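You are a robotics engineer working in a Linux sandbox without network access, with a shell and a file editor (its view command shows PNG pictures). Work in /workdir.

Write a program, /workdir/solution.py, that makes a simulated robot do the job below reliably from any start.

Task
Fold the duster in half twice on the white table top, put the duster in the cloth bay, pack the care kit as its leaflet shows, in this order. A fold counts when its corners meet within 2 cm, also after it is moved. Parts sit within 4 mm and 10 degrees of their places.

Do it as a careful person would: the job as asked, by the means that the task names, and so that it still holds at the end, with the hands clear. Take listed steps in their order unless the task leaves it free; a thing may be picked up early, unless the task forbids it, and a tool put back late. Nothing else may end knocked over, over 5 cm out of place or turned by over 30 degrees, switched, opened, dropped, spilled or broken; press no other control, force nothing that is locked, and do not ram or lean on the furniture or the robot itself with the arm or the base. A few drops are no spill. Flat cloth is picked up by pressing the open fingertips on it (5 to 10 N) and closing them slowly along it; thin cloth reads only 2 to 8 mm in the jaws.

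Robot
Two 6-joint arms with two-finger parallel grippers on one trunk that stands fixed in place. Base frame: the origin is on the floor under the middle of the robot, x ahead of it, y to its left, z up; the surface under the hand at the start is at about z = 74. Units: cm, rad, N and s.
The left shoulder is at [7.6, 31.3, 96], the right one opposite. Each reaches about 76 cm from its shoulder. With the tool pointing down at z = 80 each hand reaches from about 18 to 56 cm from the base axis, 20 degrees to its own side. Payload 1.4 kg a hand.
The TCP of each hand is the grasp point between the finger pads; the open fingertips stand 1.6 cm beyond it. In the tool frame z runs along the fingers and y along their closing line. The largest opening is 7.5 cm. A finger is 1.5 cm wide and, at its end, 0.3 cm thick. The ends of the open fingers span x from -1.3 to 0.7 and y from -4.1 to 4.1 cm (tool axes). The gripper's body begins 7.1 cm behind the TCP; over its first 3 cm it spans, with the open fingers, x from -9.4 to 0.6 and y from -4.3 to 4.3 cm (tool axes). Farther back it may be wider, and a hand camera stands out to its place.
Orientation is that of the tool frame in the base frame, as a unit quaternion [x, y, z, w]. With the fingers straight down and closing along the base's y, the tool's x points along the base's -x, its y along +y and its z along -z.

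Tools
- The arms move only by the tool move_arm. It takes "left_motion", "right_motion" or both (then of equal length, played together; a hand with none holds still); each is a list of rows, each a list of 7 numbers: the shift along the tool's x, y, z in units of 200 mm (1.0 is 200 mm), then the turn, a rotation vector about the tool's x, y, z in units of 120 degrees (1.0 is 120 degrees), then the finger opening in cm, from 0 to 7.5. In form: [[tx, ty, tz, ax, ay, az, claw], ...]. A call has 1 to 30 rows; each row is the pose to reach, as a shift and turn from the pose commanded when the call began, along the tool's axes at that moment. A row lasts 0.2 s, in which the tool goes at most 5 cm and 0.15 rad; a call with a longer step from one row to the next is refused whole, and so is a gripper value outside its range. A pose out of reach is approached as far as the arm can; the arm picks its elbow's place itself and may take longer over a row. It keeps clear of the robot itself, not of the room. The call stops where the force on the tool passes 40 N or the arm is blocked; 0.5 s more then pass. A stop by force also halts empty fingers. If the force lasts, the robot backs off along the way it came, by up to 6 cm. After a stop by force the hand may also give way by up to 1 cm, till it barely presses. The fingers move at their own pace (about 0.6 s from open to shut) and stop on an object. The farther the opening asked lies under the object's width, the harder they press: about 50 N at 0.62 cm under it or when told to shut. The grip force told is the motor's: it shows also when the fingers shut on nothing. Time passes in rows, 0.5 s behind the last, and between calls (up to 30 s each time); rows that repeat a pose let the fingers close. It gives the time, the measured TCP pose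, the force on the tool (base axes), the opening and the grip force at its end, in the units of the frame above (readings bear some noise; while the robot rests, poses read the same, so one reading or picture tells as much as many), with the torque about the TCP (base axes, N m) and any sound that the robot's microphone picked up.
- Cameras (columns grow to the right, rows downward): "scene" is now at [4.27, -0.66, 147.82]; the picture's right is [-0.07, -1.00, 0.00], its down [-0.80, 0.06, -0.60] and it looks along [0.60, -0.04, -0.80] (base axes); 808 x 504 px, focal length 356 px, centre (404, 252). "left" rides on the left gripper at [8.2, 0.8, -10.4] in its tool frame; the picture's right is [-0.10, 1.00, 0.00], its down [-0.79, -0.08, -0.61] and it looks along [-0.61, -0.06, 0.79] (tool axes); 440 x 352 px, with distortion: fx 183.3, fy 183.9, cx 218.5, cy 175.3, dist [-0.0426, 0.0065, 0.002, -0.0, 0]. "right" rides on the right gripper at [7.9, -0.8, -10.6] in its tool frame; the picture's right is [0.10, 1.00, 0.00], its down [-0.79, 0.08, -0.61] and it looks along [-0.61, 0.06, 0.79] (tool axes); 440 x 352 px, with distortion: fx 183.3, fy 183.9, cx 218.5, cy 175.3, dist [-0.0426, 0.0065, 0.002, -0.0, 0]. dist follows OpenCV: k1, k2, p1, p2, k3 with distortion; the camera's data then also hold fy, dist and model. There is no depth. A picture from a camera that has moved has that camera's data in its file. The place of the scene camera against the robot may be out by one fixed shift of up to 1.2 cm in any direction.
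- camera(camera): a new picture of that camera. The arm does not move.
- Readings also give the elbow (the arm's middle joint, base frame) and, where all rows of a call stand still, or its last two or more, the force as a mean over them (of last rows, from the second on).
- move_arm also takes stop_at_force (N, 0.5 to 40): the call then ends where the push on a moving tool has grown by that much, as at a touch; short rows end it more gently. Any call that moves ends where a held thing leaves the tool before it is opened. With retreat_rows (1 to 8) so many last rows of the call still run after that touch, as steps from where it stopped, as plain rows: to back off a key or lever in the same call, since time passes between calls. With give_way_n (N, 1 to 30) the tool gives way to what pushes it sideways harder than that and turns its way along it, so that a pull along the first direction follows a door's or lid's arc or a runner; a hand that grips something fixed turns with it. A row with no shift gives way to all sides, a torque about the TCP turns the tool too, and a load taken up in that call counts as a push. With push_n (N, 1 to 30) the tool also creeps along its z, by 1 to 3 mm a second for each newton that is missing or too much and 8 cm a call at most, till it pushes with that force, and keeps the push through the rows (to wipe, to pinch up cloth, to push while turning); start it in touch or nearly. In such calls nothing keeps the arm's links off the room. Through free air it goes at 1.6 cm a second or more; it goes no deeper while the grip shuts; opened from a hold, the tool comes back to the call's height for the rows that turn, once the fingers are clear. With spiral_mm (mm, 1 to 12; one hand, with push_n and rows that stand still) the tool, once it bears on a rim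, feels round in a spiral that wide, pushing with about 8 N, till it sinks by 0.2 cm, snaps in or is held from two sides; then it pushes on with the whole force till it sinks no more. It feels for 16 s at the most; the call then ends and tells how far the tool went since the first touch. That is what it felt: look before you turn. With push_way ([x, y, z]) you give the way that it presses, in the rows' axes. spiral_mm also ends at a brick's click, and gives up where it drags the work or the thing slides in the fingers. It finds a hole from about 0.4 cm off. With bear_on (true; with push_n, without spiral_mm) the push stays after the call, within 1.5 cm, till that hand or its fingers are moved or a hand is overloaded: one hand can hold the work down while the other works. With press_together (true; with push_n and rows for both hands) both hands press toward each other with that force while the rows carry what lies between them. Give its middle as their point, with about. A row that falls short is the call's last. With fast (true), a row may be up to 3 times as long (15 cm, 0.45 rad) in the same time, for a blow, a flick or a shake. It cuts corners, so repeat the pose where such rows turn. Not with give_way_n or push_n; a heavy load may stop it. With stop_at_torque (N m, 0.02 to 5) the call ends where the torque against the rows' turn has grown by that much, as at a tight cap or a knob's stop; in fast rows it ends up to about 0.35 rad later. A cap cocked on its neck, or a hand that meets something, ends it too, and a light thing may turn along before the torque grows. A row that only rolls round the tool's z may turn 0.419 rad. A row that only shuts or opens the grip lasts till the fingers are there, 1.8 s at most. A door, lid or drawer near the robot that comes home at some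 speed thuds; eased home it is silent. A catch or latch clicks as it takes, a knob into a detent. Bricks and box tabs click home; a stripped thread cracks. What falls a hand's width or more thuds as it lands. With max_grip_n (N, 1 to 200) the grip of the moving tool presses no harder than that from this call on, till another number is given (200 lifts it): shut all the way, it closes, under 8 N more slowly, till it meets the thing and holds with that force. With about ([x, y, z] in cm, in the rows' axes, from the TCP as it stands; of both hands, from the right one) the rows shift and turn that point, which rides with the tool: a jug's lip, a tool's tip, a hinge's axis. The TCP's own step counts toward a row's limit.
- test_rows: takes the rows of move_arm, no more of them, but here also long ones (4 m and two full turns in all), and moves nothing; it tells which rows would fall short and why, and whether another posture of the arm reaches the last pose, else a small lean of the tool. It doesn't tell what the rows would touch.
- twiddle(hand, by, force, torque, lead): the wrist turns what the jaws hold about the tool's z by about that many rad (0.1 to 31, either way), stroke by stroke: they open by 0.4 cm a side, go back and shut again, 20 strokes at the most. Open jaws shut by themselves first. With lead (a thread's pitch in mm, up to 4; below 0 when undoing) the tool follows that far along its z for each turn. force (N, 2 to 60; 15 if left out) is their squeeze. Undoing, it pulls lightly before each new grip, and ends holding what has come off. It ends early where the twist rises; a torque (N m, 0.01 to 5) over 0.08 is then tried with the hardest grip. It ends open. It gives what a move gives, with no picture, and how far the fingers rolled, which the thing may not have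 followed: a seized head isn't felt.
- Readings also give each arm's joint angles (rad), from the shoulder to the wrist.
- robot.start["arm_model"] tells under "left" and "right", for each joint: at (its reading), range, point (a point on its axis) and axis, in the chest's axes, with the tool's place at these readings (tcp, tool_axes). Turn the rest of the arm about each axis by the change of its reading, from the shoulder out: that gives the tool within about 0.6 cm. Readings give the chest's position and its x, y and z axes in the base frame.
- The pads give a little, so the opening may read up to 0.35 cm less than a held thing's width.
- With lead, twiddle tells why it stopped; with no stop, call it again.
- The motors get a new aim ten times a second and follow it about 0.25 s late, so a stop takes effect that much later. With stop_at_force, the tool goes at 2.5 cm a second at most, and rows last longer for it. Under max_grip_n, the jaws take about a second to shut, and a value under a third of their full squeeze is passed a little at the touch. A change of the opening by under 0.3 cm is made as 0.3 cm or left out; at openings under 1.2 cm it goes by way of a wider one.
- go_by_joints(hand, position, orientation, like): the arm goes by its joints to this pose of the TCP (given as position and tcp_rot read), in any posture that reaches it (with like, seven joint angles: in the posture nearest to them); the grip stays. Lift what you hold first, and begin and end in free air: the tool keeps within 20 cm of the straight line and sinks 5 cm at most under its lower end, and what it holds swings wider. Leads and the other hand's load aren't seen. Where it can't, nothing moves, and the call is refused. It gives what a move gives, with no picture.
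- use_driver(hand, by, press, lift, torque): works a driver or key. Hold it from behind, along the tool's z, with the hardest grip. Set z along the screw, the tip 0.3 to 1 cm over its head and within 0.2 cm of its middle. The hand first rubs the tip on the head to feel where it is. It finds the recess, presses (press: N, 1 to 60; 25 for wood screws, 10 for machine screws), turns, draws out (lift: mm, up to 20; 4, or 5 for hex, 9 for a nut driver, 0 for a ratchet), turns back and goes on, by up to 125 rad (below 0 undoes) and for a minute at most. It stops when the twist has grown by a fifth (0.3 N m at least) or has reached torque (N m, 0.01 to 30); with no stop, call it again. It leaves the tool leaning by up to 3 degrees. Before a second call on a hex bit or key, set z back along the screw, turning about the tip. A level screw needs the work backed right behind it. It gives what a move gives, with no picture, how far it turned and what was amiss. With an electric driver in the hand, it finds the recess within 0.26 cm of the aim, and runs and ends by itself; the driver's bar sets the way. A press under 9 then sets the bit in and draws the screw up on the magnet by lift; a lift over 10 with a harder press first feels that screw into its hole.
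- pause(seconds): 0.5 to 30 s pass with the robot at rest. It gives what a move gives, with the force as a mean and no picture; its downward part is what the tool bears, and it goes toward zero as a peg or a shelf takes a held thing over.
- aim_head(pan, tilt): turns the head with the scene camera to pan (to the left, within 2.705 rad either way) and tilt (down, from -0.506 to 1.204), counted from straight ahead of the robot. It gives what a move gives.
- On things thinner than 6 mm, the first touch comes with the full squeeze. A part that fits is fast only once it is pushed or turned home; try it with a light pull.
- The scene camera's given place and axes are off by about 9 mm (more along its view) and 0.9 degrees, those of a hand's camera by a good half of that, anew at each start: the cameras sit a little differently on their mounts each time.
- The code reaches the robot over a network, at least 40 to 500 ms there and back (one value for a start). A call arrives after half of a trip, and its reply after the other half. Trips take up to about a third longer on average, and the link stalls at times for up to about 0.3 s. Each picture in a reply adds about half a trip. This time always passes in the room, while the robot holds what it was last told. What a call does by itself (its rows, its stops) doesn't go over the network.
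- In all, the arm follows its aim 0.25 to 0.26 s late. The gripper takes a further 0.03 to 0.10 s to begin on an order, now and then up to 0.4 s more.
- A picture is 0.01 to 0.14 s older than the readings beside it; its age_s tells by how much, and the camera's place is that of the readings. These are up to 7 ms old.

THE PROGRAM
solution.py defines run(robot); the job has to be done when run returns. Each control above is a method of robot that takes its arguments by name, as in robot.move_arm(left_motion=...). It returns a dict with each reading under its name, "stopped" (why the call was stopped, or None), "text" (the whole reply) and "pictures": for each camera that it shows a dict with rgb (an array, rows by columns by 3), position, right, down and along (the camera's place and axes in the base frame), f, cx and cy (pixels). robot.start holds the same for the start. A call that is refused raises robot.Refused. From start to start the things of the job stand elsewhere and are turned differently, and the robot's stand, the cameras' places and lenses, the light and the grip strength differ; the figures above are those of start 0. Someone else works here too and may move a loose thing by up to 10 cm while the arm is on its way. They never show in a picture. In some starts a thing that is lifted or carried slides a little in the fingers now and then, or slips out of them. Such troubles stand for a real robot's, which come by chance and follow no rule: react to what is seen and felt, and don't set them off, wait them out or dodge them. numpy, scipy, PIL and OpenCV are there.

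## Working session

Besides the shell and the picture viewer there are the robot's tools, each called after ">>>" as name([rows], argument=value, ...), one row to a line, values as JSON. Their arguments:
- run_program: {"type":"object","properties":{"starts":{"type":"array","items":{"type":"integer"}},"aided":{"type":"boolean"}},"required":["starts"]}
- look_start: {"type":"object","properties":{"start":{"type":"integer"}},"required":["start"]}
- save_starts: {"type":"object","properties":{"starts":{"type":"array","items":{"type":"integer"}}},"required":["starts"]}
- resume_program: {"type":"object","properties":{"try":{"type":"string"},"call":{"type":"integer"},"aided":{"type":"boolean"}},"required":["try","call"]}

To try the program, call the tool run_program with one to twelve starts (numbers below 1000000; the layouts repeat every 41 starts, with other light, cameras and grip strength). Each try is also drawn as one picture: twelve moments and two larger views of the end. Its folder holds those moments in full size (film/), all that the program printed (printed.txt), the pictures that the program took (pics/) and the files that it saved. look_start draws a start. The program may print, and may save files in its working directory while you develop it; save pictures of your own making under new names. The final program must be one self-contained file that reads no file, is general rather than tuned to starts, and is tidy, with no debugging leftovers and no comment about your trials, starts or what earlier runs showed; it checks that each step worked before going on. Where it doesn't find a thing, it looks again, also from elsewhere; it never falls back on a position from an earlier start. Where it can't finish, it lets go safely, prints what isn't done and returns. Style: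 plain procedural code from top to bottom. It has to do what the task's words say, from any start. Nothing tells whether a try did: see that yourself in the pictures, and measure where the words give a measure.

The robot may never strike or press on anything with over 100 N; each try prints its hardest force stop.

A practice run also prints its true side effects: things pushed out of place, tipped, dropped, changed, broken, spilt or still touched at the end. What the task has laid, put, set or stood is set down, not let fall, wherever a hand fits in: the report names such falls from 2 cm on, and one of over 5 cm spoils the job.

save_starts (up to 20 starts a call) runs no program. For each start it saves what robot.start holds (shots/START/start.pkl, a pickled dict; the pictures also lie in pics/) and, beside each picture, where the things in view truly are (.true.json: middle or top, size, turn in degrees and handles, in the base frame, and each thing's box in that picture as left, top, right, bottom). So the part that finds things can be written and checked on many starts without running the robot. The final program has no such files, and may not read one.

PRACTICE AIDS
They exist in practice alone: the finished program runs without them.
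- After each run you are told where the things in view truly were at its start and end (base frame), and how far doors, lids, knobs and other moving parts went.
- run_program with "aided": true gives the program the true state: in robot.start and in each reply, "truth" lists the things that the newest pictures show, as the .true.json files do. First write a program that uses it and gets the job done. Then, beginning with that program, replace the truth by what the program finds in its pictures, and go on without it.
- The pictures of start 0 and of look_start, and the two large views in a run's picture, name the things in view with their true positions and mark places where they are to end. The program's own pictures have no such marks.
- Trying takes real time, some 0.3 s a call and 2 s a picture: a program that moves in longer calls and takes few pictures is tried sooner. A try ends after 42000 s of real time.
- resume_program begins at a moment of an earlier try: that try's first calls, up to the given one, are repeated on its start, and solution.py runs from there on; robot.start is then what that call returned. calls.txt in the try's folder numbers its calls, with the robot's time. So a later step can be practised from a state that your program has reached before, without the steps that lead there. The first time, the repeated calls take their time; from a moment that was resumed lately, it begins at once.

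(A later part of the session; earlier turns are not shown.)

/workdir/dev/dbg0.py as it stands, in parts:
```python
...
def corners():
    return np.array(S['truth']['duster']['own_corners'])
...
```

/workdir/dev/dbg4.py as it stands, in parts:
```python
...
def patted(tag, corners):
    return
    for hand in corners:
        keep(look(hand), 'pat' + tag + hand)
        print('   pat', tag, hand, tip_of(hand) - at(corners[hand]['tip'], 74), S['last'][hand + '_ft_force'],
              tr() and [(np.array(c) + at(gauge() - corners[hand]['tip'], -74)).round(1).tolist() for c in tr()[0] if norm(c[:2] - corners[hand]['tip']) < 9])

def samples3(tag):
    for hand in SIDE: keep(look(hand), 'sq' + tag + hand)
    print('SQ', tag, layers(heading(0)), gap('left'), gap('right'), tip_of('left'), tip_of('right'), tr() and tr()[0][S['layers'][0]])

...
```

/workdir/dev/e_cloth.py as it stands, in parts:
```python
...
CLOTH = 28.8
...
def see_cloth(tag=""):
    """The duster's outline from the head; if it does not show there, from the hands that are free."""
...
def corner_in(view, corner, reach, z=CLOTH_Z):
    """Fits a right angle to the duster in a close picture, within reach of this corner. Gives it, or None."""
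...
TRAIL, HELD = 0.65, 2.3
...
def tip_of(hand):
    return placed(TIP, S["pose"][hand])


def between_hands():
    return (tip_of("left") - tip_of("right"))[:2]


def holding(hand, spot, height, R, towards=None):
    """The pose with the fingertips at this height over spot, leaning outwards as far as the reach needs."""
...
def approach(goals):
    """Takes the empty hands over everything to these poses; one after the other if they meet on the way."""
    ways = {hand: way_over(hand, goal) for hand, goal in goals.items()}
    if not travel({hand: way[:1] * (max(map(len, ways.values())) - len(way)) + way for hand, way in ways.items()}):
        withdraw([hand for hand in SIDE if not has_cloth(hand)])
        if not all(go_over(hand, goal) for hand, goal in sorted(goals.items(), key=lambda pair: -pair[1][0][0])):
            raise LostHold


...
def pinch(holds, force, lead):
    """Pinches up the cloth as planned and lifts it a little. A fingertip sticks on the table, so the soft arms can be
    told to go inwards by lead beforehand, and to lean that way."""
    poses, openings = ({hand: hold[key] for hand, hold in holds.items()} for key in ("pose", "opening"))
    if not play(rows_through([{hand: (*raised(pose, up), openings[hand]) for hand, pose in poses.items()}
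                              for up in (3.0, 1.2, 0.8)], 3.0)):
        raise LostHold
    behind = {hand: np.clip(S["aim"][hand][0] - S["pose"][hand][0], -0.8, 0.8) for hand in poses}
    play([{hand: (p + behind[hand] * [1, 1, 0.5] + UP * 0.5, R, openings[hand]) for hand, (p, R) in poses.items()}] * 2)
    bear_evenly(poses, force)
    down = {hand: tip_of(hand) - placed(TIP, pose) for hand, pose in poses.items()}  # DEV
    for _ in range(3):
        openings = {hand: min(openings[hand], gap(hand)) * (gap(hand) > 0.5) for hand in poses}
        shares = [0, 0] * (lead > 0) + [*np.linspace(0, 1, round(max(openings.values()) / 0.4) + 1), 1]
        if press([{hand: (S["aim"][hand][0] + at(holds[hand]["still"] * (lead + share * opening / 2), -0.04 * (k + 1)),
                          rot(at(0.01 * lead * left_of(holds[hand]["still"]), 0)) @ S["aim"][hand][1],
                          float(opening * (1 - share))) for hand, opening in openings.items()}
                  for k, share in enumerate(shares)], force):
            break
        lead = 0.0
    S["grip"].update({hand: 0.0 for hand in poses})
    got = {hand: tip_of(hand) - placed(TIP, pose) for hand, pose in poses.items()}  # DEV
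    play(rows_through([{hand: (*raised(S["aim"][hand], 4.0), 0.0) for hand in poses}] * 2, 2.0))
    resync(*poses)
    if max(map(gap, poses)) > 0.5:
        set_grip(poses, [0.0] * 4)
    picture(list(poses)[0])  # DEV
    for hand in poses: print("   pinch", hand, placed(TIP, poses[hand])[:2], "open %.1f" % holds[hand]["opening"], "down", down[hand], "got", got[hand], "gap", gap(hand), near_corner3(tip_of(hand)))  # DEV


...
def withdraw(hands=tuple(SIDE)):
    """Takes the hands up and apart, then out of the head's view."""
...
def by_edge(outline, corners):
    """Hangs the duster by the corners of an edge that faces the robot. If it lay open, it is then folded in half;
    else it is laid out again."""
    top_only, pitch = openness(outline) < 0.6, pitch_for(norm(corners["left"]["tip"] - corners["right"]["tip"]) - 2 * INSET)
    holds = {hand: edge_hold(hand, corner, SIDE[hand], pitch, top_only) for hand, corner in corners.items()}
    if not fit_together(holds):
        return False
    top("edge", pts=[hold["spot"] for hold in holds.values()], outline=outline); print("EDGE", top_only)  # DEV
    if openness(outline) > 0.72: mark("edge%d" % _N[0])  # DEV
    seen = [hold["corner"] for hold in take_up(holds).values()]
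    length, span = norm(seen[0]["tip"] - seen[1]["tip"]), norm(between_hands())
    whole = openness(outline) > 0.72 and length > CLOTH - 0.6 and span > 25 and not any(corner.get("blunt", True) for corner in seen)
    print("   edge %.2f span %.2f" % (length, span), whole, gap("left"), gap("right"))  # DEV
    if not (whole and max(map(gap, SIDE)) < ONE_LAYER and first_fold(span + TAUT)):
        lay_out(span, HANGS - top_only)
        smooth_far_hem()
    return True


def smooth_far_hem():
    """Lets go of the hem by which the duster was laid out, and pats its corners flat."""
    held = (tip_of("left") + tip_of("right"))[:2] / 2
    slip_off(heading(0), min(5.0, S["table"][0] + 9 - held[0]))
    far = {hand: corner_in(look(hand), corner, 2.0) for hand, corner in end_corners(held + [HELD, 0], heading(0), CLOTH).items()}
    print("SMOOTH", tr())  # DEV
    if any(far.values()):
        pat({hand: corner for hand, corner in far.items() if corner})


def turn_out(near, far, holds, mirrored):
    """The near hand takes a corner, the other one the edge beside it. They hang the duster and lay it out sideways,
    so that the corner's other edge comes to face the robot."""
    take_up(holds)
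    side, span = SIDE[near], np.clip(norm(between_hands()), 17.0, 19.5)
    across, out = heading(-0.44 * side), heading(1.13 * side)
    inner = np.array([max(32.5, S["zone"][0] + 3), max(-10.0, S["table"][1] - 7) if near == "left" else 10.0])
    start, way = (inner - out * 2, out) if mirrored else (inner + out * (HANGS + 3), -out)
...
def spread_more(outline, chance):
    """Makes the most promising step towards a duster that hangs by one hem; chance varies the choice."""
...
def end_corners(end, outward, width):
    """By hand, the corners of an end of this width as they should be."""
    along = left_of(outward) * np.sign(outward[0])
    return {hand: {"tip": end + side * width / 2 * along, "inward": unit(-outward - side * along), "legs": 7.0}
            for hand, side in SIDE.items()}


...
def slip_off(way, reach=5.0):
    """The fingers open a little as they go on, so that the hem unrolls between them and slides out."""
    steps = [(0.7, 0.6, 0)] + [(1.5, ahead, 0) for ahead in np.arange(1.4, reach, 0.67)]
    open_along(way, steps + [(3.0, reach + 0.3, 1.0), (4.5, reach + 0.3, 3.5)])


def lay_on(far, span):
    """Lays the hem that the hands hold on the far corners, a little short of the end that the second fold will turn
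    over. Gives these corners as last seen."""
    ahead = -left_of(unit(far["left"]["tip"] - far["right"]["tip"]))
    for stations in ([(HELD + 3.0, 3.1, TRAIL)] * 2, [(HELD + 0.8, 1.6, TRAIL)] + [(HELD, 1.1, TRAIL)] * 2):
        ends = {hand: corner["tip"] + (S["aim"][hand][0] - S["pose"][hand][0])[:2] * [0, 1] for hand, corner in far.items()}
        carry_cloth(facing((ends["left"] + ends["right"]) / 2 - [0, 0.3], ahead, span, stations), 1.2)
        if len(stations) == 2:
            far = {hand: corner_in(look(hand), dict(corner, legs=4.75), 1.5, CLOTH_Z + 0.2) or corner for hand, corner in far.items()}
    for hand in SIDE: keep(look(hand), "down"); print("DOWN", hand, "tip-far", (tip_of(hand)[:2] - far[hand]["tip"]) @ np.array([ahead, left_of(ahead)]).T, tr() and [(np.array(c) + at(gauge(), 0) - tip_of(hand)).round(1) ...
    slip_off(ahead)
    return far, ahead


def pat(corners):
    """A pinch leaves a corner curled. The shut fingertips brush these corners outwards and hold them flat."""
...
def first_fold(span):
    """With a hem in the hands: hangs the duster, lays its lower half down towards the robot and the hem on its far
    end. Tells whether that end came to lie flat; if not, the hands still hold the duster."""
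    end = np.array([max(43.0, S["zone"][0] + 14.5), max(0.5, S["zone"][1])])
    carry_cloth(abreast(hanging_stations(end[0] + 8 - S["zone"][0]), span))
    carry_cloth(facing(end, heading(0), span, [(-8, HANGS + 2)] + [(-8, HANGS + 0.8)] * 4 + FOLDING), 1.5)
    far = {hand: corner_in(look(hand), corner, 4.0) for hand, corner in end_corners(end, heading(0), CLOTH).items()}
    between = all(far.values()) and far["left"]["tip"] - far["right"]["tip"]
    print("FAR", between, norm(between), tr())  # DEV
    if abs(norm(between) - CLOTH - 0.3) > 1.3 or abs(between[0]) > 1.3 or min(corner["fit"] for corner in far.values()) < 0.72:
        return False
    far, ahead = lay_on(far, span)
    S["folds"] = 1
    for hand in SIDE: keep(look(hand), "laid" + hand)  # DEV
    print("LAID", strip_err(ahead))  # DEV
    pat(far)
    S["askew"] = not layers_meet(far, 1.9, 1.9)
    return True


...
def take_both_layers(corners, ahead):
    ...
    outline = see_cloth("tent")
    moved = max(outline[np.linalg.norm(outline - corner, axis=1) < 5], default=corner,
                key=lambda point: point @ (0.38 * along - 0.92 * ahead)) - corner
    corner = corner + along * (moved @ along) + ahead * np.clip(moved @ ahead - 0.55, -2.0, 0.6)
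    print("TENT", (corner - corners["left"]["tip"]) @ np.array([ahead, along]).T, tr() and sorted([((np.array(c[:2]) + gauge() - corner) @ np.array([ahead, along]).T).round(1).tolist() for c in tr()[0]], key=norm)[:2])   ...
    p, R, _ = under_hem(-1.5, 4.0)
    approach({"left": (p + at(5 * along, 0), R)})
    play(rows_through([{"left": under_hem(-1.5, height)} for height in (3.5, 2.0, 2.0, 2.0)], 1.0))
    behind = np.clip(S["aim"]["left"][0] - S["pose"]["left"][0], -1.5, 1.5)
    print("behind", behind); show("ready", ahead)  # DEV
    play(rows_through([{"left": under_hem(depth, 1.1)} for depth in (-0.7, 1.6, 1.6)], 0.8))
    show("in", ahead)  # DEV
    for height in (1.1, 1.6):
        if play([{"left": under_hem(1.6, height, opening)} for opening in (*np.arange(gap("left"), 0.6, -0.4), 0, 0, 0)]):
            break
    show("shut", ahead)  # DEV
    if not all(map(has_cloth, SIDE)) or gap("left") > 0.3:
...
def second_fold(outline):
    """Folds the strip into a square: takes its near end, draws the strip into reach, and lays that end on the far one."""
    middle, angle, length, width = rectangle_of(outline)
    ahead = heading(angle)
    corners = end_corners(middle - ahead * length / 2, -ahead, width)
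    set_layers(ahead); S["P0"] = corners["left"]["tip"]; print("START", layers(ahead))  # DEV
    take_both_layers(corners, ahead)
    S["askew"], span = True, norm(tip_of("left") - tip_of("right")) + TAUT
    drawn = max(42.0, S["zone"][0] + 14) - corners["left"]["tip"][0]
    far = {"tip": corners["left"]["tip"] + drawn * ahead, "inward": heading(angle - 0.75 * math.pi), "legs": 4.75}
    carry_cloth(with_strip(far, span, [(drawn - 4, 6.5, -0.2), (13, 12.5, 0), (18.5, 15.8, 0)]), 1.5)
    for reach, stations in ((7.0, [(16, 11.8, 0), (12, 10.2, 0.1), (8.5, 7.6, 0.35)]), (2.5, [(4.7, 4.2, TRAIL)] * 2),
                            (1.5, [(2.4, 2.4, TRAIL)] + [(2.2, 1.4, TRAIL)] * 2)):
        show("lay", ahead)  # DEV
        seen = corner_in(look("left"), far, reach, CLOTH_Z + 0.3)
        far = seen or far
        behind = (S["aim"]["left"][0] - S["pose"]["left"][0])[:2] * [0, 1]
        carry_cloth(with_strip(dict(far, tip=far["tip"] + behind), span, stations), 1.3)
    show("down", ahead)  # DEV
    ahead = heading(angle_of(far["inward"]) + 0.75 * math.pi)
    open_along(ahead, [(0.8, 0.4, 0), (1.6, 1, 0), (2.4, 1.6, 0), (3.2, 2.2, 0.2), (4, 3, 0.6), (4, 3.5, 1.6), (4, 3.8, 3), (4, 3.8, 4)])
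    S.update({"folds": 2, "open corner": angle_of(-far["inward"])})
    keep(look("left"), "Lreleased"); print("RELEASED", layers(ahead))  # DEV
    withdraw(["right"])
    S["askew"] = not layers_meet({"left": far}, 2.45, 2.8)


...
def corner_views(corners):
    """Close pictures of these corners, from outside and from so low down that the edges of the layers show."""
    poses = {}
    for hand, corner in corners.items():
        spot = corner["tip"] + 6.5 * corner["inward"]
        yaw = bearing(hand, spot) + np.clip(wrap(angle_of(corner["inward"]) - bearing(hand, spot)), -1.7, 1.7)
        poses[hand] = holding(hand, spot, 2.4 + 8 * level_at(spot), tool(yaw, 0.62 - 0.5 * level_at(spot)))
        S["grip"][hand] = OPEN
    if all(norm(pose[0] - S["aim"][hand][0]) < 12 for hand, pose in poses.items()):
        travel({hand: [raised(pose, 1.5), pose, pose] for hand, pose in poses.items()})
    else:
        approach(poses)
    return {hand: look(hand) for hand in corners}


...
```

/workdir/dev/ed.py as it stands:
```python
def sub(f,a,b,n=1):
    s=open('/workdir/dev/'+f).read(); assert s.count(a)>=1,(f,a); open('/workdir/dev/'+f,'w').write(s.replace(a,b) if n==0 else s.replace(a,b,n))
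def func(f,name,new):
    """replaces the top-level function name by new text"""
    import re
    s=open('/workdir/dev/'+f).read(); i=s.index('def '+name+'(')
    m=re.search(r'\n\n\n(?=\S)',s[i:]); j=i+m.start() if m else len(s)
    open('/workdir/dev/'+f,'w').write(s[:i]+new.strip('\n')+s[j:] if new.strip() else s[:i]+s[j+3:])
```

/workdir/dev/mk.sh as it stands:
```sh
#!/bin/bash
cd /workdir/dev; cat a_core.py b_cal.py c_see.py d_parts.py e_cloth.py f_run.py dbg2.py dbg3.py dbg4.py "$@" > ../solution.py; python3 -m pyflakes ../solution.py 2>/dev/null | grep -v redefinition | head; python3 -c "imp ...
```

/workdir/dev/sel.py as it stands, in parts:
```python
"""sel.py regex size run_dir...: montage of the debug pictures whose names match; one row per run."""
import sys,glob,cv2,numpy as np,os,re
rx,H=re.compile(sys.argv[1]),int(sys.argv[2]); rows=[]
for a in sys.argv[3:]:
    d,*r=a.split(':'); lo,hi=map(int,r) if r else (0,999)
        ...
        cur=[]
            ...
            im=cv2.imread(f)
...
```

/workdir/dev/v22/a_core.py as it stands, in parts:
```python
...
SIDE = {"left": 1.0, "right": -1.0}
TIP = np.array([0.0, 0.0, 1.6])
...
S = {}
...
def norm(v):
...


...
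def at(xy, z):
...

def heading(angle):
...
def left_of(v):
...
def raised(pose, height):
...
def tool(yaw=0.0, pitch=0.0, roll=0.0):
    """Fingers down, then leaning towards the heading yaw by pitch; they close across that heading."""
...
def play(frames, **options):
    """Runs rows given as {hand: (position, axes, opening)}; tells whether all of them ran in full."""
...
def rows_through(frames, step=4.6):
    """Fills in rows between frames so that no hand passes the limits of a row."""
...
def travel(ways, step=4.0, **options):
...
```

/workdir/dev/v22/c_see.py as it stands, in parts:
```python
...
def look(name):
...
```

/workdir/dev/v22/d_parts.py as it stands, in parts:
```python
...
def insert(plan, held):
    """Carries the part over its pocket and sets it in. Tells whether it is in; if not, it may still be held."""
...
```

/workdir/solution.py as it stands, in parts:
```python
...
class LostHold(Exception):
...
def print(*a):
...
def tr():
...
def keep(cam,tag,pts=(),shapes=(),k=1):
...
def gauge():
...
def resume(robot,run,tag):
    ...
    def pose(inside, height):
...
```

```bash
cd /workdir/dev; mkdir -p v23; cp a_core.py b_cal.py c_see.py d_parts.py e_cloth.py f_run.py l2.py v23/; cat > /tmp/e.py <<'EOF'
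import sys; sys.path.insert(0,'/workdir/dev')
from ed import *
func('e_cloth.py','pat','''def brush(corners, start, yaw=0.5):
    """A pinch leaves a corner curled. From start inside these corners, the shut fingertips feel for the cloth, pass
    outwards close over it, and press the corners flat. They make up for the arms' lag on the way."""
    def poses(inside, height):
        return {hand: (at(corner["tip"] + inside * corner["inward"], levels[hand] + height) - axes[hand] @ TIP + behind[hand],
                       axes[hand]) for hand, corner in corners.items()}

    def run_through(stations):
        return play(rows_through([{hand: (*pose, 0.0) for hand, pose in poses(*station).items()} for station in stations], 0.8))

    axes = {hand: holding(hand, corner["tip"], 0.0, tool(-yaw * SIDE[hand]))[1] for hand, corner in corners.items()}
    levels, behind = S["felt table"], {hand: np.zeros(3) for hand in corners}
    S["grip"].update({hand: 0.0 for hand in corners})
    approach(poses(start + 2, 4.0))
    for k, stations in enumerate([[(start, 2.0)], [(start + 1.5, 2.2), (start, 0.9)], [(start - 1, 0.55), (4.5, 0.55)]]):
        if not run_through(stations + stations[-1:]):
            break
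        behind = {hand: lag_of(hand, 2.0) for hand in corners}
        patted("brush%d" % k, corners, levels)  # DEV
        if k == 0:
            run_through([(start, -1.0)] * 2)
            levels = {hand: tip_of(hand)[2] for hand in corners}
            patted("level", corners, S["felt table"])  # DEV
    else:
        run_through([(0.7, 0.5)] * 2); patted("swept", corners, levels)  # DEV
        run_through([(0.7, 0.5)] + [(0.7, -1.0)] * 3)
        patted("pressed", corners, levels)  # DEV
    travel({hand: [raised(S["aim"][hand], 3.0), pose] for hand, pose in poses(2.5, 5.0).items()}, 1.5)
    patted("free", corners, levels)  # DEV
''')
func('e_cloth.py','smooth_far_hem','''def smooth_far_hem():
    """Lets go of the hem by which the duster was laid out, and brushes its corners till they lie open."""
    held = (tip_of("left") + tip_of("right"))[:2] / 2
    print("HELD", tip_of("left"), tip_of("right"))  # DEV
    slip_off(heading(0), min(5.0, S["table"][0] + 9 - held[0]))
    far = end_corners(held + [HELD + 0.5, 0], heading(0), CLOTH)
    print("SMOOTH", tr())  # DEV
    for again in (False, True):
        for hand, corner in list(far.items()):
            seen = corner_in(look(hand), corner, 3.5) or dict(corner, blunt=True)
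            if again and not seen["blunt"] and norm(seen["tip"] - corner["tip"]) < 1.2:
                del far[hand]
            else:
                far[hand] = dict(corner, tip=np.maximum(seen["tip"], [corner["tip"][0] - 1.0, -math.inf]))
        if far:
            brush(far, 10.0)
''')
sub('e_cloth.py','    pat(far)\n','    brush(far, 6.0)\n')
sub('e_cloth.py','''def between_hands():''','''def lag_of(hand, most):
    """How far the soft arm has stayed behind its aim."""
    return np.clip(S["aim"][hand][0] - S["pose"][hand][0], -most, most)


def between_hands():''')
sub('e_cloth.py','''{hand: np.clip(S["aim"][hand][0] - S["pose"][hand][0], -0.8, 0.8) for hand in poses}''','''{hand: lag_of(hand, 0.8) for hand in poses}''')
sub('e_cloth.py','''np.clip(S["aim"]["left"][0] - S["pose"]["left"][0], -1.5, 1.5)''','''lag_of("left", 1.5)''')
sub('e_cloth.py','''(S["aim"][hand][0] - S["pose"][hand][0])[:2] * [0, 1]''','''lag_of(hand, 3.0)[:2] * [0, 1]''')
sub('e_cloth.py','''(S["aim"]["left"][0] - S["pose"]["left"][0])[:2] * [0, 1]''','''lag_of("left", 3.0)[:2] * [0, 1]''')
sub('e_cloth.py','''    """Takes the empty hands over everything to these poses; one after the other if they meet on the way."""
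''','''    """Takes the empty hands over everything to these poses; one after the other if they meet on the way."""
    if all(norm(goal[0] - S["aim"][hand][0]) < 16 for hand, goal in goals.items()) and \\
            travel({hand: [raised(goal, 1.0), goal, goal] for hand, goal in goals.items()}):
        return
''')
sub('e_cloth.py','''    if all(norm(pose[0] - S["aim"][hand][0]) < 12 for hand, pose in poses.items()):
        travel({hand: [raised(pose, 1.5), pose, pose] for hand, pose in poses.items()})
    else:
        approach(poses)
''','''    approach(poses)
''')
func('dbg4.py','patted','''def patted(tag, corners, levels):
    for hand, corner in corners.items():
        if tag in PAT_PICS: keep(look(hand), 'pat' + tag + hand)
        A = np.array([[*corner['inward'], 0], [*left_of(corner['inward']), 0], [0, 0, 1]])
        print('   pat', tag, hand, (tip_of(hand) - at(corner['tip'], levels[hand])) @ A.T, S['last'][hand + '_ft_force'],
              tag in PAT_PICS and tr() and [((np.array(c) + at(gauge() - corner['tip'], -74.1)) @ A.T).round(1).tolist() for c in tr()[0] if norm(c[:2] - corner['tip']) < 12])
''')
EOF
python3 /tmp/e.py; sed -n 45,62p dbg4.py; echo "PAT_PICS = ()" >> l2.py; grep -n "def way_over" -A22 d_parts.py c_see.py a_core.py | cut -c1-170
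cat > x7.py <<'EOF'

PAT_PICS = ('brush1', 'swept', 'pressed', 'free')
def run(robot):
    global first_fold
    resume(robot, '205_start70', 'edge33')
    real = first_fold; first_fold = lambda span: False
    for k in range(3):
        if k == 2: first_fold = real
        withdraw(); outline = see_cloth('loop'); spread_more(outline, 0)
    withdraw(); see_cloth('loop')
EOF
./mk.sh l2.py x7.py; python3 -m pyflakes ../solution.py | head
```

```text
    if tr():
        C = np.array(tr()[0]) + at(gauge(), 0)
        print('HANG', tag, len(hands), 'below', (tip_of(list(hands)[0])[2] - C[:, 2]).round(1), dists())

def patted(tag, corners, levels):
    for hand, corner in corners.items():
        if tag in PAT_PICS: keep(look(hand), 'pat' + tag + hand)
        A = np.array([[*corner['inward'], 0], [*left_of(corner['inward']), 0], [0, 0, 1]])
        print('   pat', tag, hand, (tip_of(hand) - at(corner['tip'], levels[hand])) @ A.T, S['last'][hand + '_ft_force'],
              tag in PAT_PICS and tr() and [((np.array(c) + at(gauge() - corner['tip'], -74.1)) @ A.T).round(1).tolist() for c in tr()[0] if norm(c[:2] - corner['tip']) < 12])


def more_views(hand, corner):
    S['far'] = {hand: corner}; S['grip'][hand] = OPEN; lv = level_at(corner['tip'] + 5 * corner['inward'])
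    for k, (inside, height, pitch) in enumerate(((6.5, 2.4 + 8 * lv, 0.62 - 0.5 * lv), (8, 2.2 + 3 * lv, 0.15), (7, 2.2 + 3 * lv, -0.3))):
        spot = corner['tip'] + inside * corner['inward']
        yaw = bearing(hand, spot) + np.clip(wrap(angle_of(corner["inward"]) - bearing(hand, spot)), -1.7, 1.7)
        pose = holding(hand, spot, height, tool(yaw, pitch))
d_parts.py:243:def way_over(hand, goal, load=None):
d_parts.py-244-    """The hand's way to goal: empty over the top of everything, with a load (its points) as low as is safe."""
d_parts.py-245-    points, things = hand_points(S["grip"][hand]), obstacles()
d_parts.py-246-    points = points if load is None else np.vstack([points, load])
d_parts.py-247-    ends = (S["aim"][hand], goal)
d_parts.py-248-    for level in np.arange(TABLE_Z + (13 if load is None else 2.5), TABLE_Z + 15, 1.5):
d_parts.py-249-        way = [raised(pose, max(0.0, level - placed(points, pose)[:, 2].min())) for pose in ends]
d_parts.py-250-        way[1:1] = [(at([30, pose[0][1]], pose[0][2]), pose[1]) for pose in way
d_parts.py-251-                    if pose[0][0] < 29 and abs(pose[0][1]) < 48 and norm(goal[0][:2] - ends[0][0][:2]) > 6]
d_parts.py-252-        frames = frames_along({hand: way}, 2.0)[len(frames_along({hand: way[:1]}, 2.0)):]
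d_parts.py-253-        if all(clearance(placed(points, frame[hand][:2]), things) > 1.4 for frame in frames):
d_parts.py-254-            break
d_parts.py-255-    return [raised(ends[0], 1.0), with_room(hand, way[0]), *way[1:-1], with_room(hand, way[-1]), goal]
d_parts.py-256-
d_parts.py-257-
d_parts.py-258-def go_over(hand, goal, load=None):
d_parts.py-259-    return travel({hand: way_over(hand, goal, load)})
d_parts.py-260-
d_parts.py-261-
d_parts.py-262-def settle(hand, goal, step=2.0):
d_parts.py-263-    """Moves to goal and takes up once what the soft joints leave between the command and the pose."""
d_parts.py-264-    whole = straight(hand, *goal, step=step)
d_parts.py-265-    behind = goal[0] - S["pose"][hand][0]
python3.13: No module named pyflakes
```

>>> resume_program(try="205_start70", call=347, aided=true)

```text
start 70: the program crashed; ended at 535 s after 24 calls; force stops 0; side effects: ck cloth is still touched; picture: runs/209_start70/film.png
truly, at the start (base frame, cm): duster middle [44.6, 5.1, 76.0], its own corners [[39.4, 4.4, 74.1], [42.4, -6.0, 74.1], [38.4, 2.6, 78.0], [48.4, 17.6, 74.1]], 21% lying open; cloth bay top [44.5, -29.5, 74.4], turned -90.0 degrees; worktop oil bottle middle [39.5, 31.3, 79.6], turned 155.0 degrees; green beeswax tin middle [51.8, 22.6, 76.3], turned 132.0 degrees; touch up pot middle [43.8, 52.3, 76.9], turned 64.0 degrees; cork block middle [52.3, 42.6, 77.7], turned -66.0 degrees; brown filler stick middle [21.3, 33.2, 77.0], turned -162.0 degrees; white filler stick middle [36.5, 38.0, 77.0], turned 56.0 degrees; black filler stick middle [27.0, 10.7, 77.0], turned -75.0 degrees; yellow filler stick middle [53.6, 52.4, 77.0], turned 89.0 degrees; care kit caddy middle [38.1, -29.5, 75.7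], turned -90.0 degrees
truly, at the end (base frame, cm): duster middle [42.5, 4.3, 74.7], its own corners [[31.0, -10.2, 77.4], [31.3, 17.0, 78.7], [56.1, 18.9, 75.2], [55.3, -8.5, 75.2]], 90% lying open; white table top top [51.0, 3.0, 74.0], turned -90.0 degrees; worktop oil bottle middle [31.9, 46.9, 79.6], turned -172.0 degrees; green beeswax tin middle [45.4, 34.7, 76.3], turned 154.0 degrees; cork block middle [52.3, 42.6, 77.7], turned -66.0 degrees; brown filler stick middle [21.3, 33.2, 77.0], turned -162.0 degrees; white filler stick middle [36.5, 38.0, 77.0], turned 56.0 degrees; black filler stick middle [42.5, 43.6, 77.0], turned 21.0 degrees; care kit caddy middle [39.2, -29.5, 75.7], turned -90.0 degrees; care kit leaflet middle [67.7, -28.8, 87.3], turned -91.0 degrees
Traceback (most recent call last):
  File "solution.py", line 2990, in run
    withdraw(); outline = see_cloth('loop'); spread_more(outline, 0)
                                             ~~~~~~~~~~~^^^^^^^^^^^^
  File "solution.py", line 2242, in spread_more
    if step(outline, *arguments):
       ~~~~^^^^^^^^^^^^^^^^^^^^^
  File "solution.py", line 2087, in by_edge
    seen = [hold["corner"] for hold in take_up(holds).values()]
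                                       ~~~~~~~^^^^^^^
  File "solution.py", line 1971, in take_up
    pinch({hand: holds[hand] for hand in hands}, force, 1.6 * (layers == 2))
    ~~~~~^^^^^^^^^^^^^^^^^^^^^^^^^^^^^^^^^^^^^^^^^^^^^^^^^^^^^^^^^^^^^^^^^^^
  File "solution.py", line 1926, in pinch
    for hand in poses: print("   pinch", hand, placed(TIP, poses[hand])[:2], "open %.1f" % holds[hand]["opening"], "down", down[hand], "got", got[hand], "gap", gap(hand), near_corner3(tip_of(hand)))  # DEV
                                                                                                                                                                           ^^^^^^^^^^^^
NameError: name 'near_corner3' is not defined. Did you mean: 'near_corners'?
```

```bash
cd /workdir/dev; grep -v "bear" ../runs/209*/log.txt | cut -c1-170; grep -A8 Traceback ../runs/209*/printed.txt;  W=1900 python3 sel.py 'brush1|pressed|free|loop' 200 '209*'
```

```text
 505.9 top 1 loop ([[28.4, -10.0, 75.2], [28.2, 18.7, 74.9], [56.5, 18.7, 75.1], [55.7, -7.6, 75.2]], 0.97, 75.6) area 825 [28.7, 28.3, 26.3, 27.4, 40.2, 38.1]
 505.9 top 2 edge ([[28.4, -10.0, 75.2], [28.2, 18.7, 74.9], [56.5, 18.7, 75.1], [55.7, -7.6, 75.2]], 0.97, 75.6) area 825 [28.7, 28.3, 26.3, 27.4, 40.2, 38.1]
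 505.9 EDGE False
 507.8 MARK edge2
 519.6 corner left 0.82 [27.72 18.51] [-0.4  0.2] 0.00 (1, array([ 0.1, -0.1])) 
 519.6 corner right 0.76 [ 28.15 -10.11] [-0.8  0.2] -0.06 (0, array([ 0.3, -0.2])) 
Traceback (most recent call last):
  File "solution.py", line 2990, in run
    withdraw(); outline = see_cloth('loop'); spread_more(outline, 0)
                                             ~~~~~~~~~~~^^^^^^^^^^^^
  File "solution.py", line 2242, in spread_more
```

View /tmp/m.png

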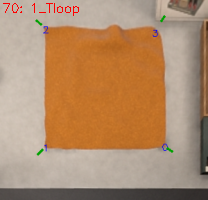

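```bash
cd /workdir/dev; python3 - <<'EOF'
s=open('../runs/208_start70/solution.py').read()
a=s.index('def samples3'); b=s.index('def more_views')
open('dbg4.py','a').write('\n\n'+s[a:b])
EOF
./mk.sh l2.py x7.py; cat > undefined.py <<'EOF'
import ast,builtins,sys
t=ast.parse(open('/workdir/solution.py').read())
d=set(dir(builtins))
for n in ast.walk(t):
    if isinstance(n,(ast.FunctionDef,ast.ClassDef)): d.add(n.name)
    elif isinstance(n,ast.Name) and not isinstance(n.ctx,ast.Load): d.add(n.id)
    elif isinstance(n,ast.arg): d.add(n.arg)
    elif isinstance(n,ast.alias): d.add((n.asname or n.name).split('.')[0])
    elif isinstance(n,ast.ExceptHandler) and n.name: d.add(n.name)
used={n.id for n in ast.walk(t) if isinstance(n,ast.Name) and isinstance(n.ctx,ast.Load)}
print('undefined',used-d)
if len(sys.argv)>1: print('unused',[n.name for n in t.body if isinstance(n,ast.FunctionDef) and n.name not in used], [x.id for n in t.body if isinstance(n,ast.Assign) for x in ast.walk(n.targets[0]) if isinstance(x,ast.Name) and x.id not in used])
EOF
python3 undefined.py
```

```text
undefined set()
```

>>> resume_program(try="205_start70", call=347, aided=true)

```text
start 70: the program crashed; ended at 569 s after 36 calls; force stops 0; side effects: none; picture: runs/210_start70/film.png
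truly, at the start (base frame, cm): duster middle [44.6, 5.1, 76.0], its own corners [[39.4, 4.4, 74.1], [42.4, -6.0, 74.1], [38.4, 2.6, 78.0], [48.4, 17.6, 74.1]], 21% lying open; cloth bay top [44.5, -29.5, 74.4], turned -90.0 degrees; worktop oil bottle middle [39.5, 31.3, 79.6], turned 155.0 degrees; green beeswax tin middle [51.8, 22.6, 76.3], turned 132.0 degrees; touch up pot middle [43.8, 52.3, 76.9], turned 64.0 degrees; cork block middle [52.3, 42.6, 77.7], turned -66.0 degrees; brown filler stick middle [21.3, 33.2, 77.0], turned -162.0 degrees; white filler stick middle [36.5, 38.0, 77.0], turned 56.0 degrees; black filler stick middle [27.0, 10.7, 77.0], turned -75.0 degrees; yellow filler stick middle [53.6, 52.4, 77.0], turned 89.0 degrees; care kit caddy middle [38.1, -29.5, 75.7], turned -90.0 degrees
truly, at the end (base frame, cm): duster middle [42.8, 4.6, 74.2], its own corners [[57.6, -9.3, 74.2], [57.0, 18.5, 74.1], [28.0, 19.1, 74.1], [30.6, -8.3, 74.1]], 98% lying open; white table top top [51.0, 3.0, 74.0], turned -90.0 degrees; green beeswax tin middle [45.4, 34.7, 76.3], turned 154.0 degrees; cork block middle [52.3, 42.6, 77.7], turned -66.0 degrees; brown filler stick middle [21.3, 33.2, 77.0], turned -162.0 degrees; white filler stick middle [36.5, 38.0, 77.0], turned 56.0 degrees; care kit caddy middle [39.2, -29.5, 75.7], turned -90.0 degrees; care kit leaflet middle [67.9, -28.9, 87.3], turned -91.0 degrees
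Traceback (most recent call last):
  File "solution.py", line 3017, in run
    withdraw(); outline = see_cloth('loop'); spread_more(outline, 0)
                                             ~~~~~~~~~~~^^^^^^^^^^^^
  File "solution.py", line 2242, in spread_more
    if step(outline, *arguments):
       ~~~~^^^^^^^^^^^^^^^^^^^^^
  File "solution.py", line 2093, in by_edge
    smooth_far_hem()
    ~~~~~~~~~~~~~~^^
  File "solution.py", line 2112, in smooth_far_hem
    brush(far, 10.0)
    ~~~~~^^^^^^^^^^^
  File "solution.py", line 2306, in brush
    approach(poses(start + 2, 4.0))
    ~~~~~~~~^^^^^^^^^^^^^^^^^^^^^^^
  File "solution.py", line 1860, in approach
    raise LostHold
<run_path>.LostHold
```

```bash
cd /workdir/dev; grep -v "bear" ../runs/210*/log.txt | cut -c1-150; grep -A8 Traceback ../runs/210*/printed.txt;  W=1900 python3 sel.py 'brush1|pressed|free|loop' 200 '210*'
```

```text
 505.9 top 1 loop ([[28.4, -10.0, 75.2], [28.2, 18.7, 74.9], [56.5, 18.7, 75.1], [55.7, -7.6, 75.2]], 0.97, 75.6) area 825 [28.7, 28.3, 26.3, 27.4, 40
 505.9 top 2 edge ([[28.4, -10.0, 75.2], [28.2, 18.7, 74.9], [56.5, 18.7, 75.1], [55.7, -7.6, 75.2]], 0.97, 75.6) area 825 [28.7, 28.3, 26.3, 27.4, 40
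 505.9 EDGE False
 507.8 MARK edge2
 519.6 corner left 0.82 [27.72 18.51] [-0.4  0.2] 0.00 (1, array([ 0.1, -0.1])) 
 519.6 corner right 0.76 [ 28.15 -10.11] [-0.8  0.2] -0.06 (0, array([ 0.3, -0.2])) 
 535.7    pinch left [28.68 17.18] open 5.2 down [-0.06  0.11  0.28] got [ 2.08 -0.05  0.29] gap 0.2 (1, [0.0, -0.5, 1.2])
 535.7    pinch right [28.74 -8.39] open 5.2 down [-0.08 -0.14  0.24] got [2.   0.02 0.28] gap 0.18 (0, [0.0, -1.2, 0.6])
 535.7    edge 28.62 span 26.05 True 0.2 0.18
 539.1 taut at 25.8 0.2 0.18
 545.3 HELD [52.63 17.58 76.32] [52.69 -8.26 76.56]
 547.8 SMOOTH ([[31.2, -9.9, 77.6], [31.4, 16.8, 78.7], [56.4, 18.8, 75.1], [55.3, -8.5, 75.2]], 0.91, 78.9)
 547.8 corner left 0.79 [55.46 19.06] [0.8 0.5] 0.05 (1, array([ 0. , -1.2])) 
 547.8 corner right 0.74 [55.46 -9.74] [1.5 0.9] 0.05 (0, array([-0.1, -0.6])) 
 551.1    PLAY None ['left hand out of reach, approached as far as the arm can: row 8 (row 8: the arm would meet the other arm; short by 0.7 cm and 0.
 552.9    PLAY stopped in row 6 (left hand): the arm was blocked (arm near the other arm); the commanded pose is now the measured one ['left hand out 
 568.9    PLAY None ['left hand out of reach, approached as far as the arm can: row 19 (row 19: the arm would meet the other arm; short by 0.6 cm and 
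Traceback (most recent call last):
  File "solution.py", line 3017, in run
    withdraw(); outline = see_cloth('loop'); spread_more(outline, 0)
                                             ~~~~~~~~~~~^^^^^^^^^^^^
  File "solution.py", line 2242, in spread_more
```

View /tmp/m.png

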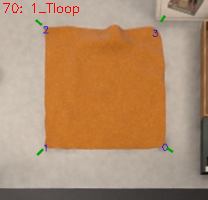

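```bash
cd /workdir/dev; cat > /tmp/e.py <<'EOF'
import sys; sys.path.insert(0,'/workdir/dev')
from ed import *
sub('e_cloth.py','''        return {hand: (at(corner["tip"] + inside * corner["inward"], levels[hand] + height) - axes[hand] @ TIP + behind[hand],
                       axes[hand]) for hand, corner in corners.items()}
''','''        return {hand: (at(corner["tip"] + corner["inward"] * [inside, min(inside, 5.0)], levels[hand] + height)
                       - axes[hand] @ TIP + behind[hand], axes[hand]) for hand, corner in corners.items()}
''')
EOF
python3 /tmp/e.py; ./mk.sh l2.py x7.py
```

```text
(no output)
```

>>> resume_program(try="205_start70", call=347, aided=true)

```text
start 70: the program ran to its end; ended at 724 s after 170 calls; force stops 0; side effects: none; picture: runs/211_start70/film.png
truly, at the start (base frame, cm): duster middle [44.6, 5.1, 76.0], its own corners [[39.4, 4.4, 74.1], [42.4, -6.0, 74.1], [38.4, 2.6, 78.0], [48.4, 17.6, 74.1]], 21% lying open; cloth bay top [44.5, -29.5, 74.4], turned -90.0 degrees; worktop oil bottle middle [39.5, 31.3, 79.6], turned 155.0 degrees; green beeswax tin middle [51.8, 22.6, 76.3], turned 132.0 degrees; touch up pot middle [43.8, 52.3, 76.9], turned 64.0 degrees; cork block middle [52.3, 42.6, 77.7], turned -66.0 degrees; brown filler stick middle [21.3, 33.2, 77.0], turned -162.0 degrees; white filler stick middle [36.5, 38.0, 77.0], turned 56.0 degrees; black filler stick middle [27.0, 10.7, 77.0], turned -75.0 degrees; yellow filler stick middle [53.6, 52.4, 77.0], turned 89.0 degrees; care kit caddy middle [38.1, -29.5, 75.7], turned -90.0 degrees
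truly, at the end (base frame, cm): duster middle [37.4, 4.5, 74.1], its own corners [[44.1, -10.2, 75.0], [44.5, 18.9, 74.1], [43.9, 19.5, 74.1], [44.2, -10.0, 74.9]], 51% lying open; white table top top [51.0, 3.0, 74.0], turned -90.0 degrees; cloth bay top [45.5, -29.5, 74.4], turned -90.0 degrees; worktop oil bottle middle [31.9, 46.9, 79.6], turned -172.0 degrees; green beeswax tin middle [45.4, 34.7, 76.3], turned 154.0 degrees; touch up pot middle [43.8, 52.3, 76.9], turned 64.0 degrees; cork block middle [52.3, 42.6, 77.7], turned -66.0 degrees; brown filler stick middle [21.3, 33.2, 77.0], turned -162.0 degrees; white filler stick middle [36.5, 38.0, 77.0], turned 56.0 degrees; black filler stick middle [42.5, 43.6, 77.0], turned 21.0 degrees; yellow filler stick middle [53.6, 52.4, 77.0], turned 89.0 degrees; care kit caddy middle [39.2, -29.5, 75.7], turned -90.0 degrees; folded shorts middle [36.0, 83.8, 76.4], turned -89.0 degrees; folded shorts middle [35.4, 82.9, 74.8], turned -91.0 degrees
```

```bash
cd /workdir/dev; grep -v "bear\|MARK\| edge (" ../runs/211*/log.txt | cut -c1-150 | tail -n +11; grep -A8 Traceback ../runs/211*/printed.txt;  W=1900 python3 sel.py 'brush1|pressed|free|loop' 200 '211*'
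```

```text
 545.4 corner left 0.78 [55.38 18.97] [1.1 0.5] -0.03 (1, array([-0.1, -0.9])) 
 545.4 corner right 0.81 [55.38 -9.83] [-1.   0.2] -0.05 (0, array([ 0.2, -0.5])) 
 550.9    pat brush0 left [ 7.36 -2.53  2.56] [-0.5, 0.6, 1.1] False
 550.9    pat brush0 right [7.32 2.19 2.64] [-2.2, -0.7, -0.2] False
 552.7    pat level left [ 7.24 -2.09  0.22] [-0.4, -0.2, 7.1] False
 552.7    pat level right [7.35 1.97 0.45] [-0.2, 0.1, 7.3] False
 555.1    pat brush1 left [ 7.43 -2.34  0.93] [-1.1, -0.1, 0.4] [[1.1, 0.2, 0.0]]
 555.1    pat brush1 right [7.48 2.38 0.94] [-1.5, -0.9, 0.8] [[-0.3, 0.7, 0.0]]
 557.5    pat brush2 left [ 4.35 -0.07  0.63] [-2.9, 0.4, -0.6] False
 557.5    pat brush2 right [ 4.38 -0.04  0.72] [-1.3, -1.1, -0.8] False
 559.2    pat swept left [0.7  0.11 0.56] [-2.3, -0.3, 0.1] [[0.7, -0.0, 0.0]]
 559.2    pat swept right [ 0.74 -0.09  0.46] [-2.3, -0.5, -0.2] [[-0.3, 0.7, 0.0]]
 561.2    pat pressed left [0.65 0.21 0.19] [-2.1, 0.7, 4.6] [[0.6, -0.1, -0.1]]
 561.2    pat pressed right [ 0.67 -0.24  0.06] [1.5, 0.9, 5.8] [[-0.3, 0.5, -0.1]]
 563.2    pat free left [2.32 0.03 4.41] [3.4, -0.6, 0.0] [[0.9, 0.1, 0.0]]
 563.2    pat free right [2.42 0.09 4.42] [4.4, 1.8, 0.3] [[-0.3, 0.7, 0.0]]
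 563.2 corner left 0.74 [56.48 19.47] [ 0.3 -0.4] -0.08 (1, array([-0.8, -0.3])) 
 563.2 corner right 0.81 [54.38 -9.63] [-0.2 -0.4] -0.05 (0, array([-0.1, -0.3])) 
 570.1 top 17 loop ([[54.8, -10.2, 74.1], [56.7, 18.9, 74.1], [28.1, 21.3, 74.1], [26.4, -7.3, 74.1]], 0.99, 75.1) area 846 [29.2, 28.7, 28.7, 28.5, 4
 570.1 EDGE False
 578.6 corner left 0.82 [27.51 21.14] [-0.3  0.2] 0.00 (2, array([ 0.1, -0.2])) 
 578.6 corner right 0.75 [25.41 -8.11] [-0.1  0. ] 0.02 (3, array([0.4, 0.7])) BLUNT
 594.5    pinch left [28.45 19.7 ] open 5.2 down [-0.03  0.15  0.24] got [ 1.87 -0.15  0.25] gap 0.2 (2, [0.2, 1.1, -0.3])
 594.5    pinch right [26.76 -6.67] open 5.2 down [ 0.03 -0.11  0.22] got [1.74 0.   0.3 ] gap 0.16 (3, [-0.0, -0.1, -0.1])
 594.5    edge 29.51 span 26.83 False 0.2 0.16
 597.4 taut at 26.9 0.2 0.16
 603.6 HELD [52.54 17.66 76.27] [52.35 -8.96 76.3 ]
 606.1 SMOOTH ([[54.0, -10.6, 74.1], [56.5, 18.6, 74.1], [31.2, 20.8, 77.2], [29.2, -7.1, 77.0]], 0.92, 78.9)
 606.1 corner left 0.80 [55.25 18.75] [0.1 0.6] -0.03 (2, array([-0.4, -0.4])) 
 606.1 corner right 0.61 [ 55.25 -10.05] [-1.   1.8] 0.00 (3, array([-1.2, -1.4])) 
 611.7    pat brush0 left [ 7.69 -2.18  2.5 ] [-1.3, 0.4, 0.4] False
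 611.7    pat brush0 right [7.54 2.44 2.59] [-0.9, 0.0, 0.6] False
 613.5    pat level left [ 7.36 -2.18  0.24] [-0.3, -1.5, 4.6] False
 613.5    pat level right [7.47 2.15 0.51] [0.2, 0.5, 7.2] False
 615.9    pat brush1 left [ 7.44 -2.53  0.97] [-1.0, -0.1, 0.8] [[-0.1, 0.5, 0.7]]
 615.9    pat brush1 right [7.49 2.38 0.93] [-2.2, -1.7, -0.8] [[0.0, 2.2, 1.0]]
 618.5    pat brush2 left [4.53 0.06 0.55] [-2.3, 1.0, 0.2] False
 618.5    pat brush2 right [ 4.41 -0.06  0.57] [-2.3, -0.9, 0.8] False
 620.3    pat swept left [0.68 0.08 0.66] [-1.3, 0.7, -0.2] [[-0.2, 0.4, 0.7]]
 620.3    pat swept right [0.66 0.01 0.57] [1.5, 0.8, -0.5] [[-0.6, 1.7, 1.1]]
 622.3    pat pressed left [0.65 0.14 0.11] [-1.6, 0.1, 3.8] [[-0.2, 0.6, 0.1]]
 622.3    pat pressed right [ 0.58 -0.13  0.1 ] [-1.1, 0.7, 4.0] [[-0.2, 1.5, 1.3]]
 624.5    pat free left [ 2.35 -0.09  4.55] [4.3, -1.6, -0.8] [[-0.2, 0.5, 0.6]]
 624.5    pat free right [2.3  0.26 4.35] [-1.0, -0.5, 0.3] [[-0.5, 1.7, 1.1]]
 624.5 corner left 0.58 [55.35 19.35] [ 1.1 -0.1] -0.05 (2, array([-0.6, -0.1])) 
 624.5 corner right 0.75 [54.25 -8.25] [ 0.3 -1.5] -0.03 (3, array([-1.2, -0.1])) 
 628.6    pat brush0 right [7.62 2.45 2.62] [-0.2, -0.5, 0.4] False
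 630.4    pat level right [7.44 2.14 0.47] [-1.1, -0.2, 6.4] False
 632.8    pat brush1 right [7.47 2.41 0.89] [-1.2, -0.2, -0.2] [[0.7, 1.4, 1.1]]
 635.0    pat brush2 right [ 4.29 -0.05  0.64] [0.0, 0.7, 0.2] False
 636.8    pat swept right [0.67 0.01 0.46] [-4.5, -3.1, 0.2] [[0.2, 1.5, 0.5]]
 638.5    pat pressed right [ 0.68 -0.12  0.11] [-0.6, 0.4, 4.7] [[0.1, 1.3, -0.1]]
 640.3    pat free right [2.31 0.1  4.51] [1.4, 0.7, -0.4] [[0.6, 1.5, 0.9]]
 646.3 top 37 loop ([[25.3, -8.1, 74.1], [28.3, 21.1, 75.0], [56.8, 18.8, 74.7], [53.8, -10.3, 75.0]], 1.0, 75.0) area 856 [29.4, 28.6, 29.3, 28.6, 41
 646.3 EDGE False
 655.1 corner left 0.80 [27.7  21.14] [-0.5  0.2] 0.00 (1, array([ 0.4, -0.4])) 
 655.1 corner right 0.83 [24.79 -7.89] [-0.2 -0.1] 0.00 (0, array([-0. , -0.2])) 
 671.1    pinch left [28.42 19.69] open 5.2 down [-0.07  0.08  0.24] got [ 2.06 -0.23  0.25] gap 0.2 (1, [0.1, -0.7, 1.4])
 671.1    pinch right [26.14 -6.64] open 5.2 down [-0.01 -0.11  0.26] got [ 1.92 -0.18  0.29] gap 0.2 (0, [-0.2, -1.5, -0.5])
 671.1    edge 29.44 span 26.82 True 0.2 0.2
 683.6 corner left 0.81 [43.   18.86] [-0.2  0.7] 0.00 (2, array([-0.1, -0.4])) 
 683.6 corner right 0.81 [43.   -9.94] [0.2 0.1] 0.03 (3, array([-0.5,  0. ])) 
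 683.6 FAR [-0.4 29.4] 29.402720962523176 ([[34.5, -10.5, 80.2], [35.0, 17.4, 82.1], [43.4, 19.3, 74.7], [43.4, -9.7, 75.0]], 0.51, 82.1)
 686.4 corner left 0.82 [42.8  19.56] [-0.3 -0.1] 0.00 (2, array([ 0.2, -0.3])) 
 686.4 corner right 0.79 [43.2  -9.84] [-0.5  0.2] 0.00 (3, array([-0. , -0.2])) 
 688.2 DOWN left tip-far [-2.14 -1.36] [[1.1, -0.8, 1.1], [3.0, 1.3, -0.9]]
 688.2 DOWN right tip-far [-2.02  0.63] [[0.1, -1.4, -0.7], [3.1, -0.7, -0.7]]
 691.0 LAID (0.3 -1.5 0.0) (-0.1 -0.1 0.2)
 696.4    pat brush0 left [ 5.46 -0.56  2.36] [-0.7, 0.7, 0.4] False
 696.4    pat brush0 right [5.36 0.58 2.53] [-0.6, -0.6, 0.7] False
 698.1    pat level left [ 5.34 -0.07  0.17] [0.0, -0.1, 6.8] False
 698.1    pat level right [5.44 0.12 0.27] [-1.3, -1.4, 6.7] False
 700.6    pat brush1 left [ 5.52 -0.4   0.91] [-1.2, 0.8, 0.4] [[0.5, 1.7, 0.0], [-0.4, 0.5, 0.0]]
 700.6    pat brush1 right [5.7  0.42 0.82] [-0.2, -1.0, -0.7] [[-0.8, 0.0, 1.1], [-0.7, -0.2, 0.9]]
 702.3    pat brush2 left [4.5  0.05 0.48] [-1.5, 0.4, 0.1] False
 702.3    pat brush2 right [ 4.4  -0.21  0.47] [-0.8, -0.7, 0.3] False
 704.2    pat swept left [0.49 0.27 0.51] [-0.9, -0.1, 1.0] [[-0.6, 1.2, 0.0], [-0.4, 0.5, 0.0]]
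 704.2    pat swept right [0.75 0.01 0.54] [-0.3, -0.3, 0.0] [[-0.9, -0.1, 0.8], [-1.0, -0.2, 0.7]]
 706.1    pat pressed left [0.52 0.19 0.02] [-2.0, 0.3, 5.1] [[-0.6, 1.2, 0.0], [-0.4, 0.5, -0.1]]
 706.1    pat pressed right [ 0.73 -0.04  0.09] [-1.4, -0.9, 4.7] [[-1.2, -0.2, 0.0], [-1.2, -0.3, -0.1]]
 708.0    pat free left [2.11 0.21 4.76] [0.6, -0.5, -1.2] [[-0.4, 1.4, 0.0], [-0.4, 0.5, 0.0]]
 708.0    pat free right [2.42 0.37 4.4 ] [0.7, 1.2, -0.2] [[-0.9, 0.0, 0.9], [-0.9, -0.2, 0.8]]
 713.0 corner left 0.78 [42.5  19.46] [0.8 0.4] 0.00 (2, array([-0.1, -0.5])) 
 713.0 CHK1LEFT None
 713.0 MEASURE 1 left 0.7 0.5
 713.0 corner right 0.78 [42.7  -9.64] [ 0.6 -0.9] -0.04 (0, array([0.1, 0.2])) 
 713.0 CHK1RIGHT None
 713.0 MEASURE 1 right 1.8 0.3
 713.0 FOLDED (0.6 -0.6 0.0) (-0.1 -0.2 0.1) True
 713.0 VERDICT 1 True [29.1, 0.8, 29.5, 0.2, 29.7, 28.9]
 723.7 top 63 loop ([[44.1, -10.2, 75.0], [44.5, 18.9, 74.1], [43.9, 19.5, 74.1], [44.2, -10.0, 74.9]], 0.51, 75.1) area 438 [29.1, 0.8, 29.5, 0.2, 29
```

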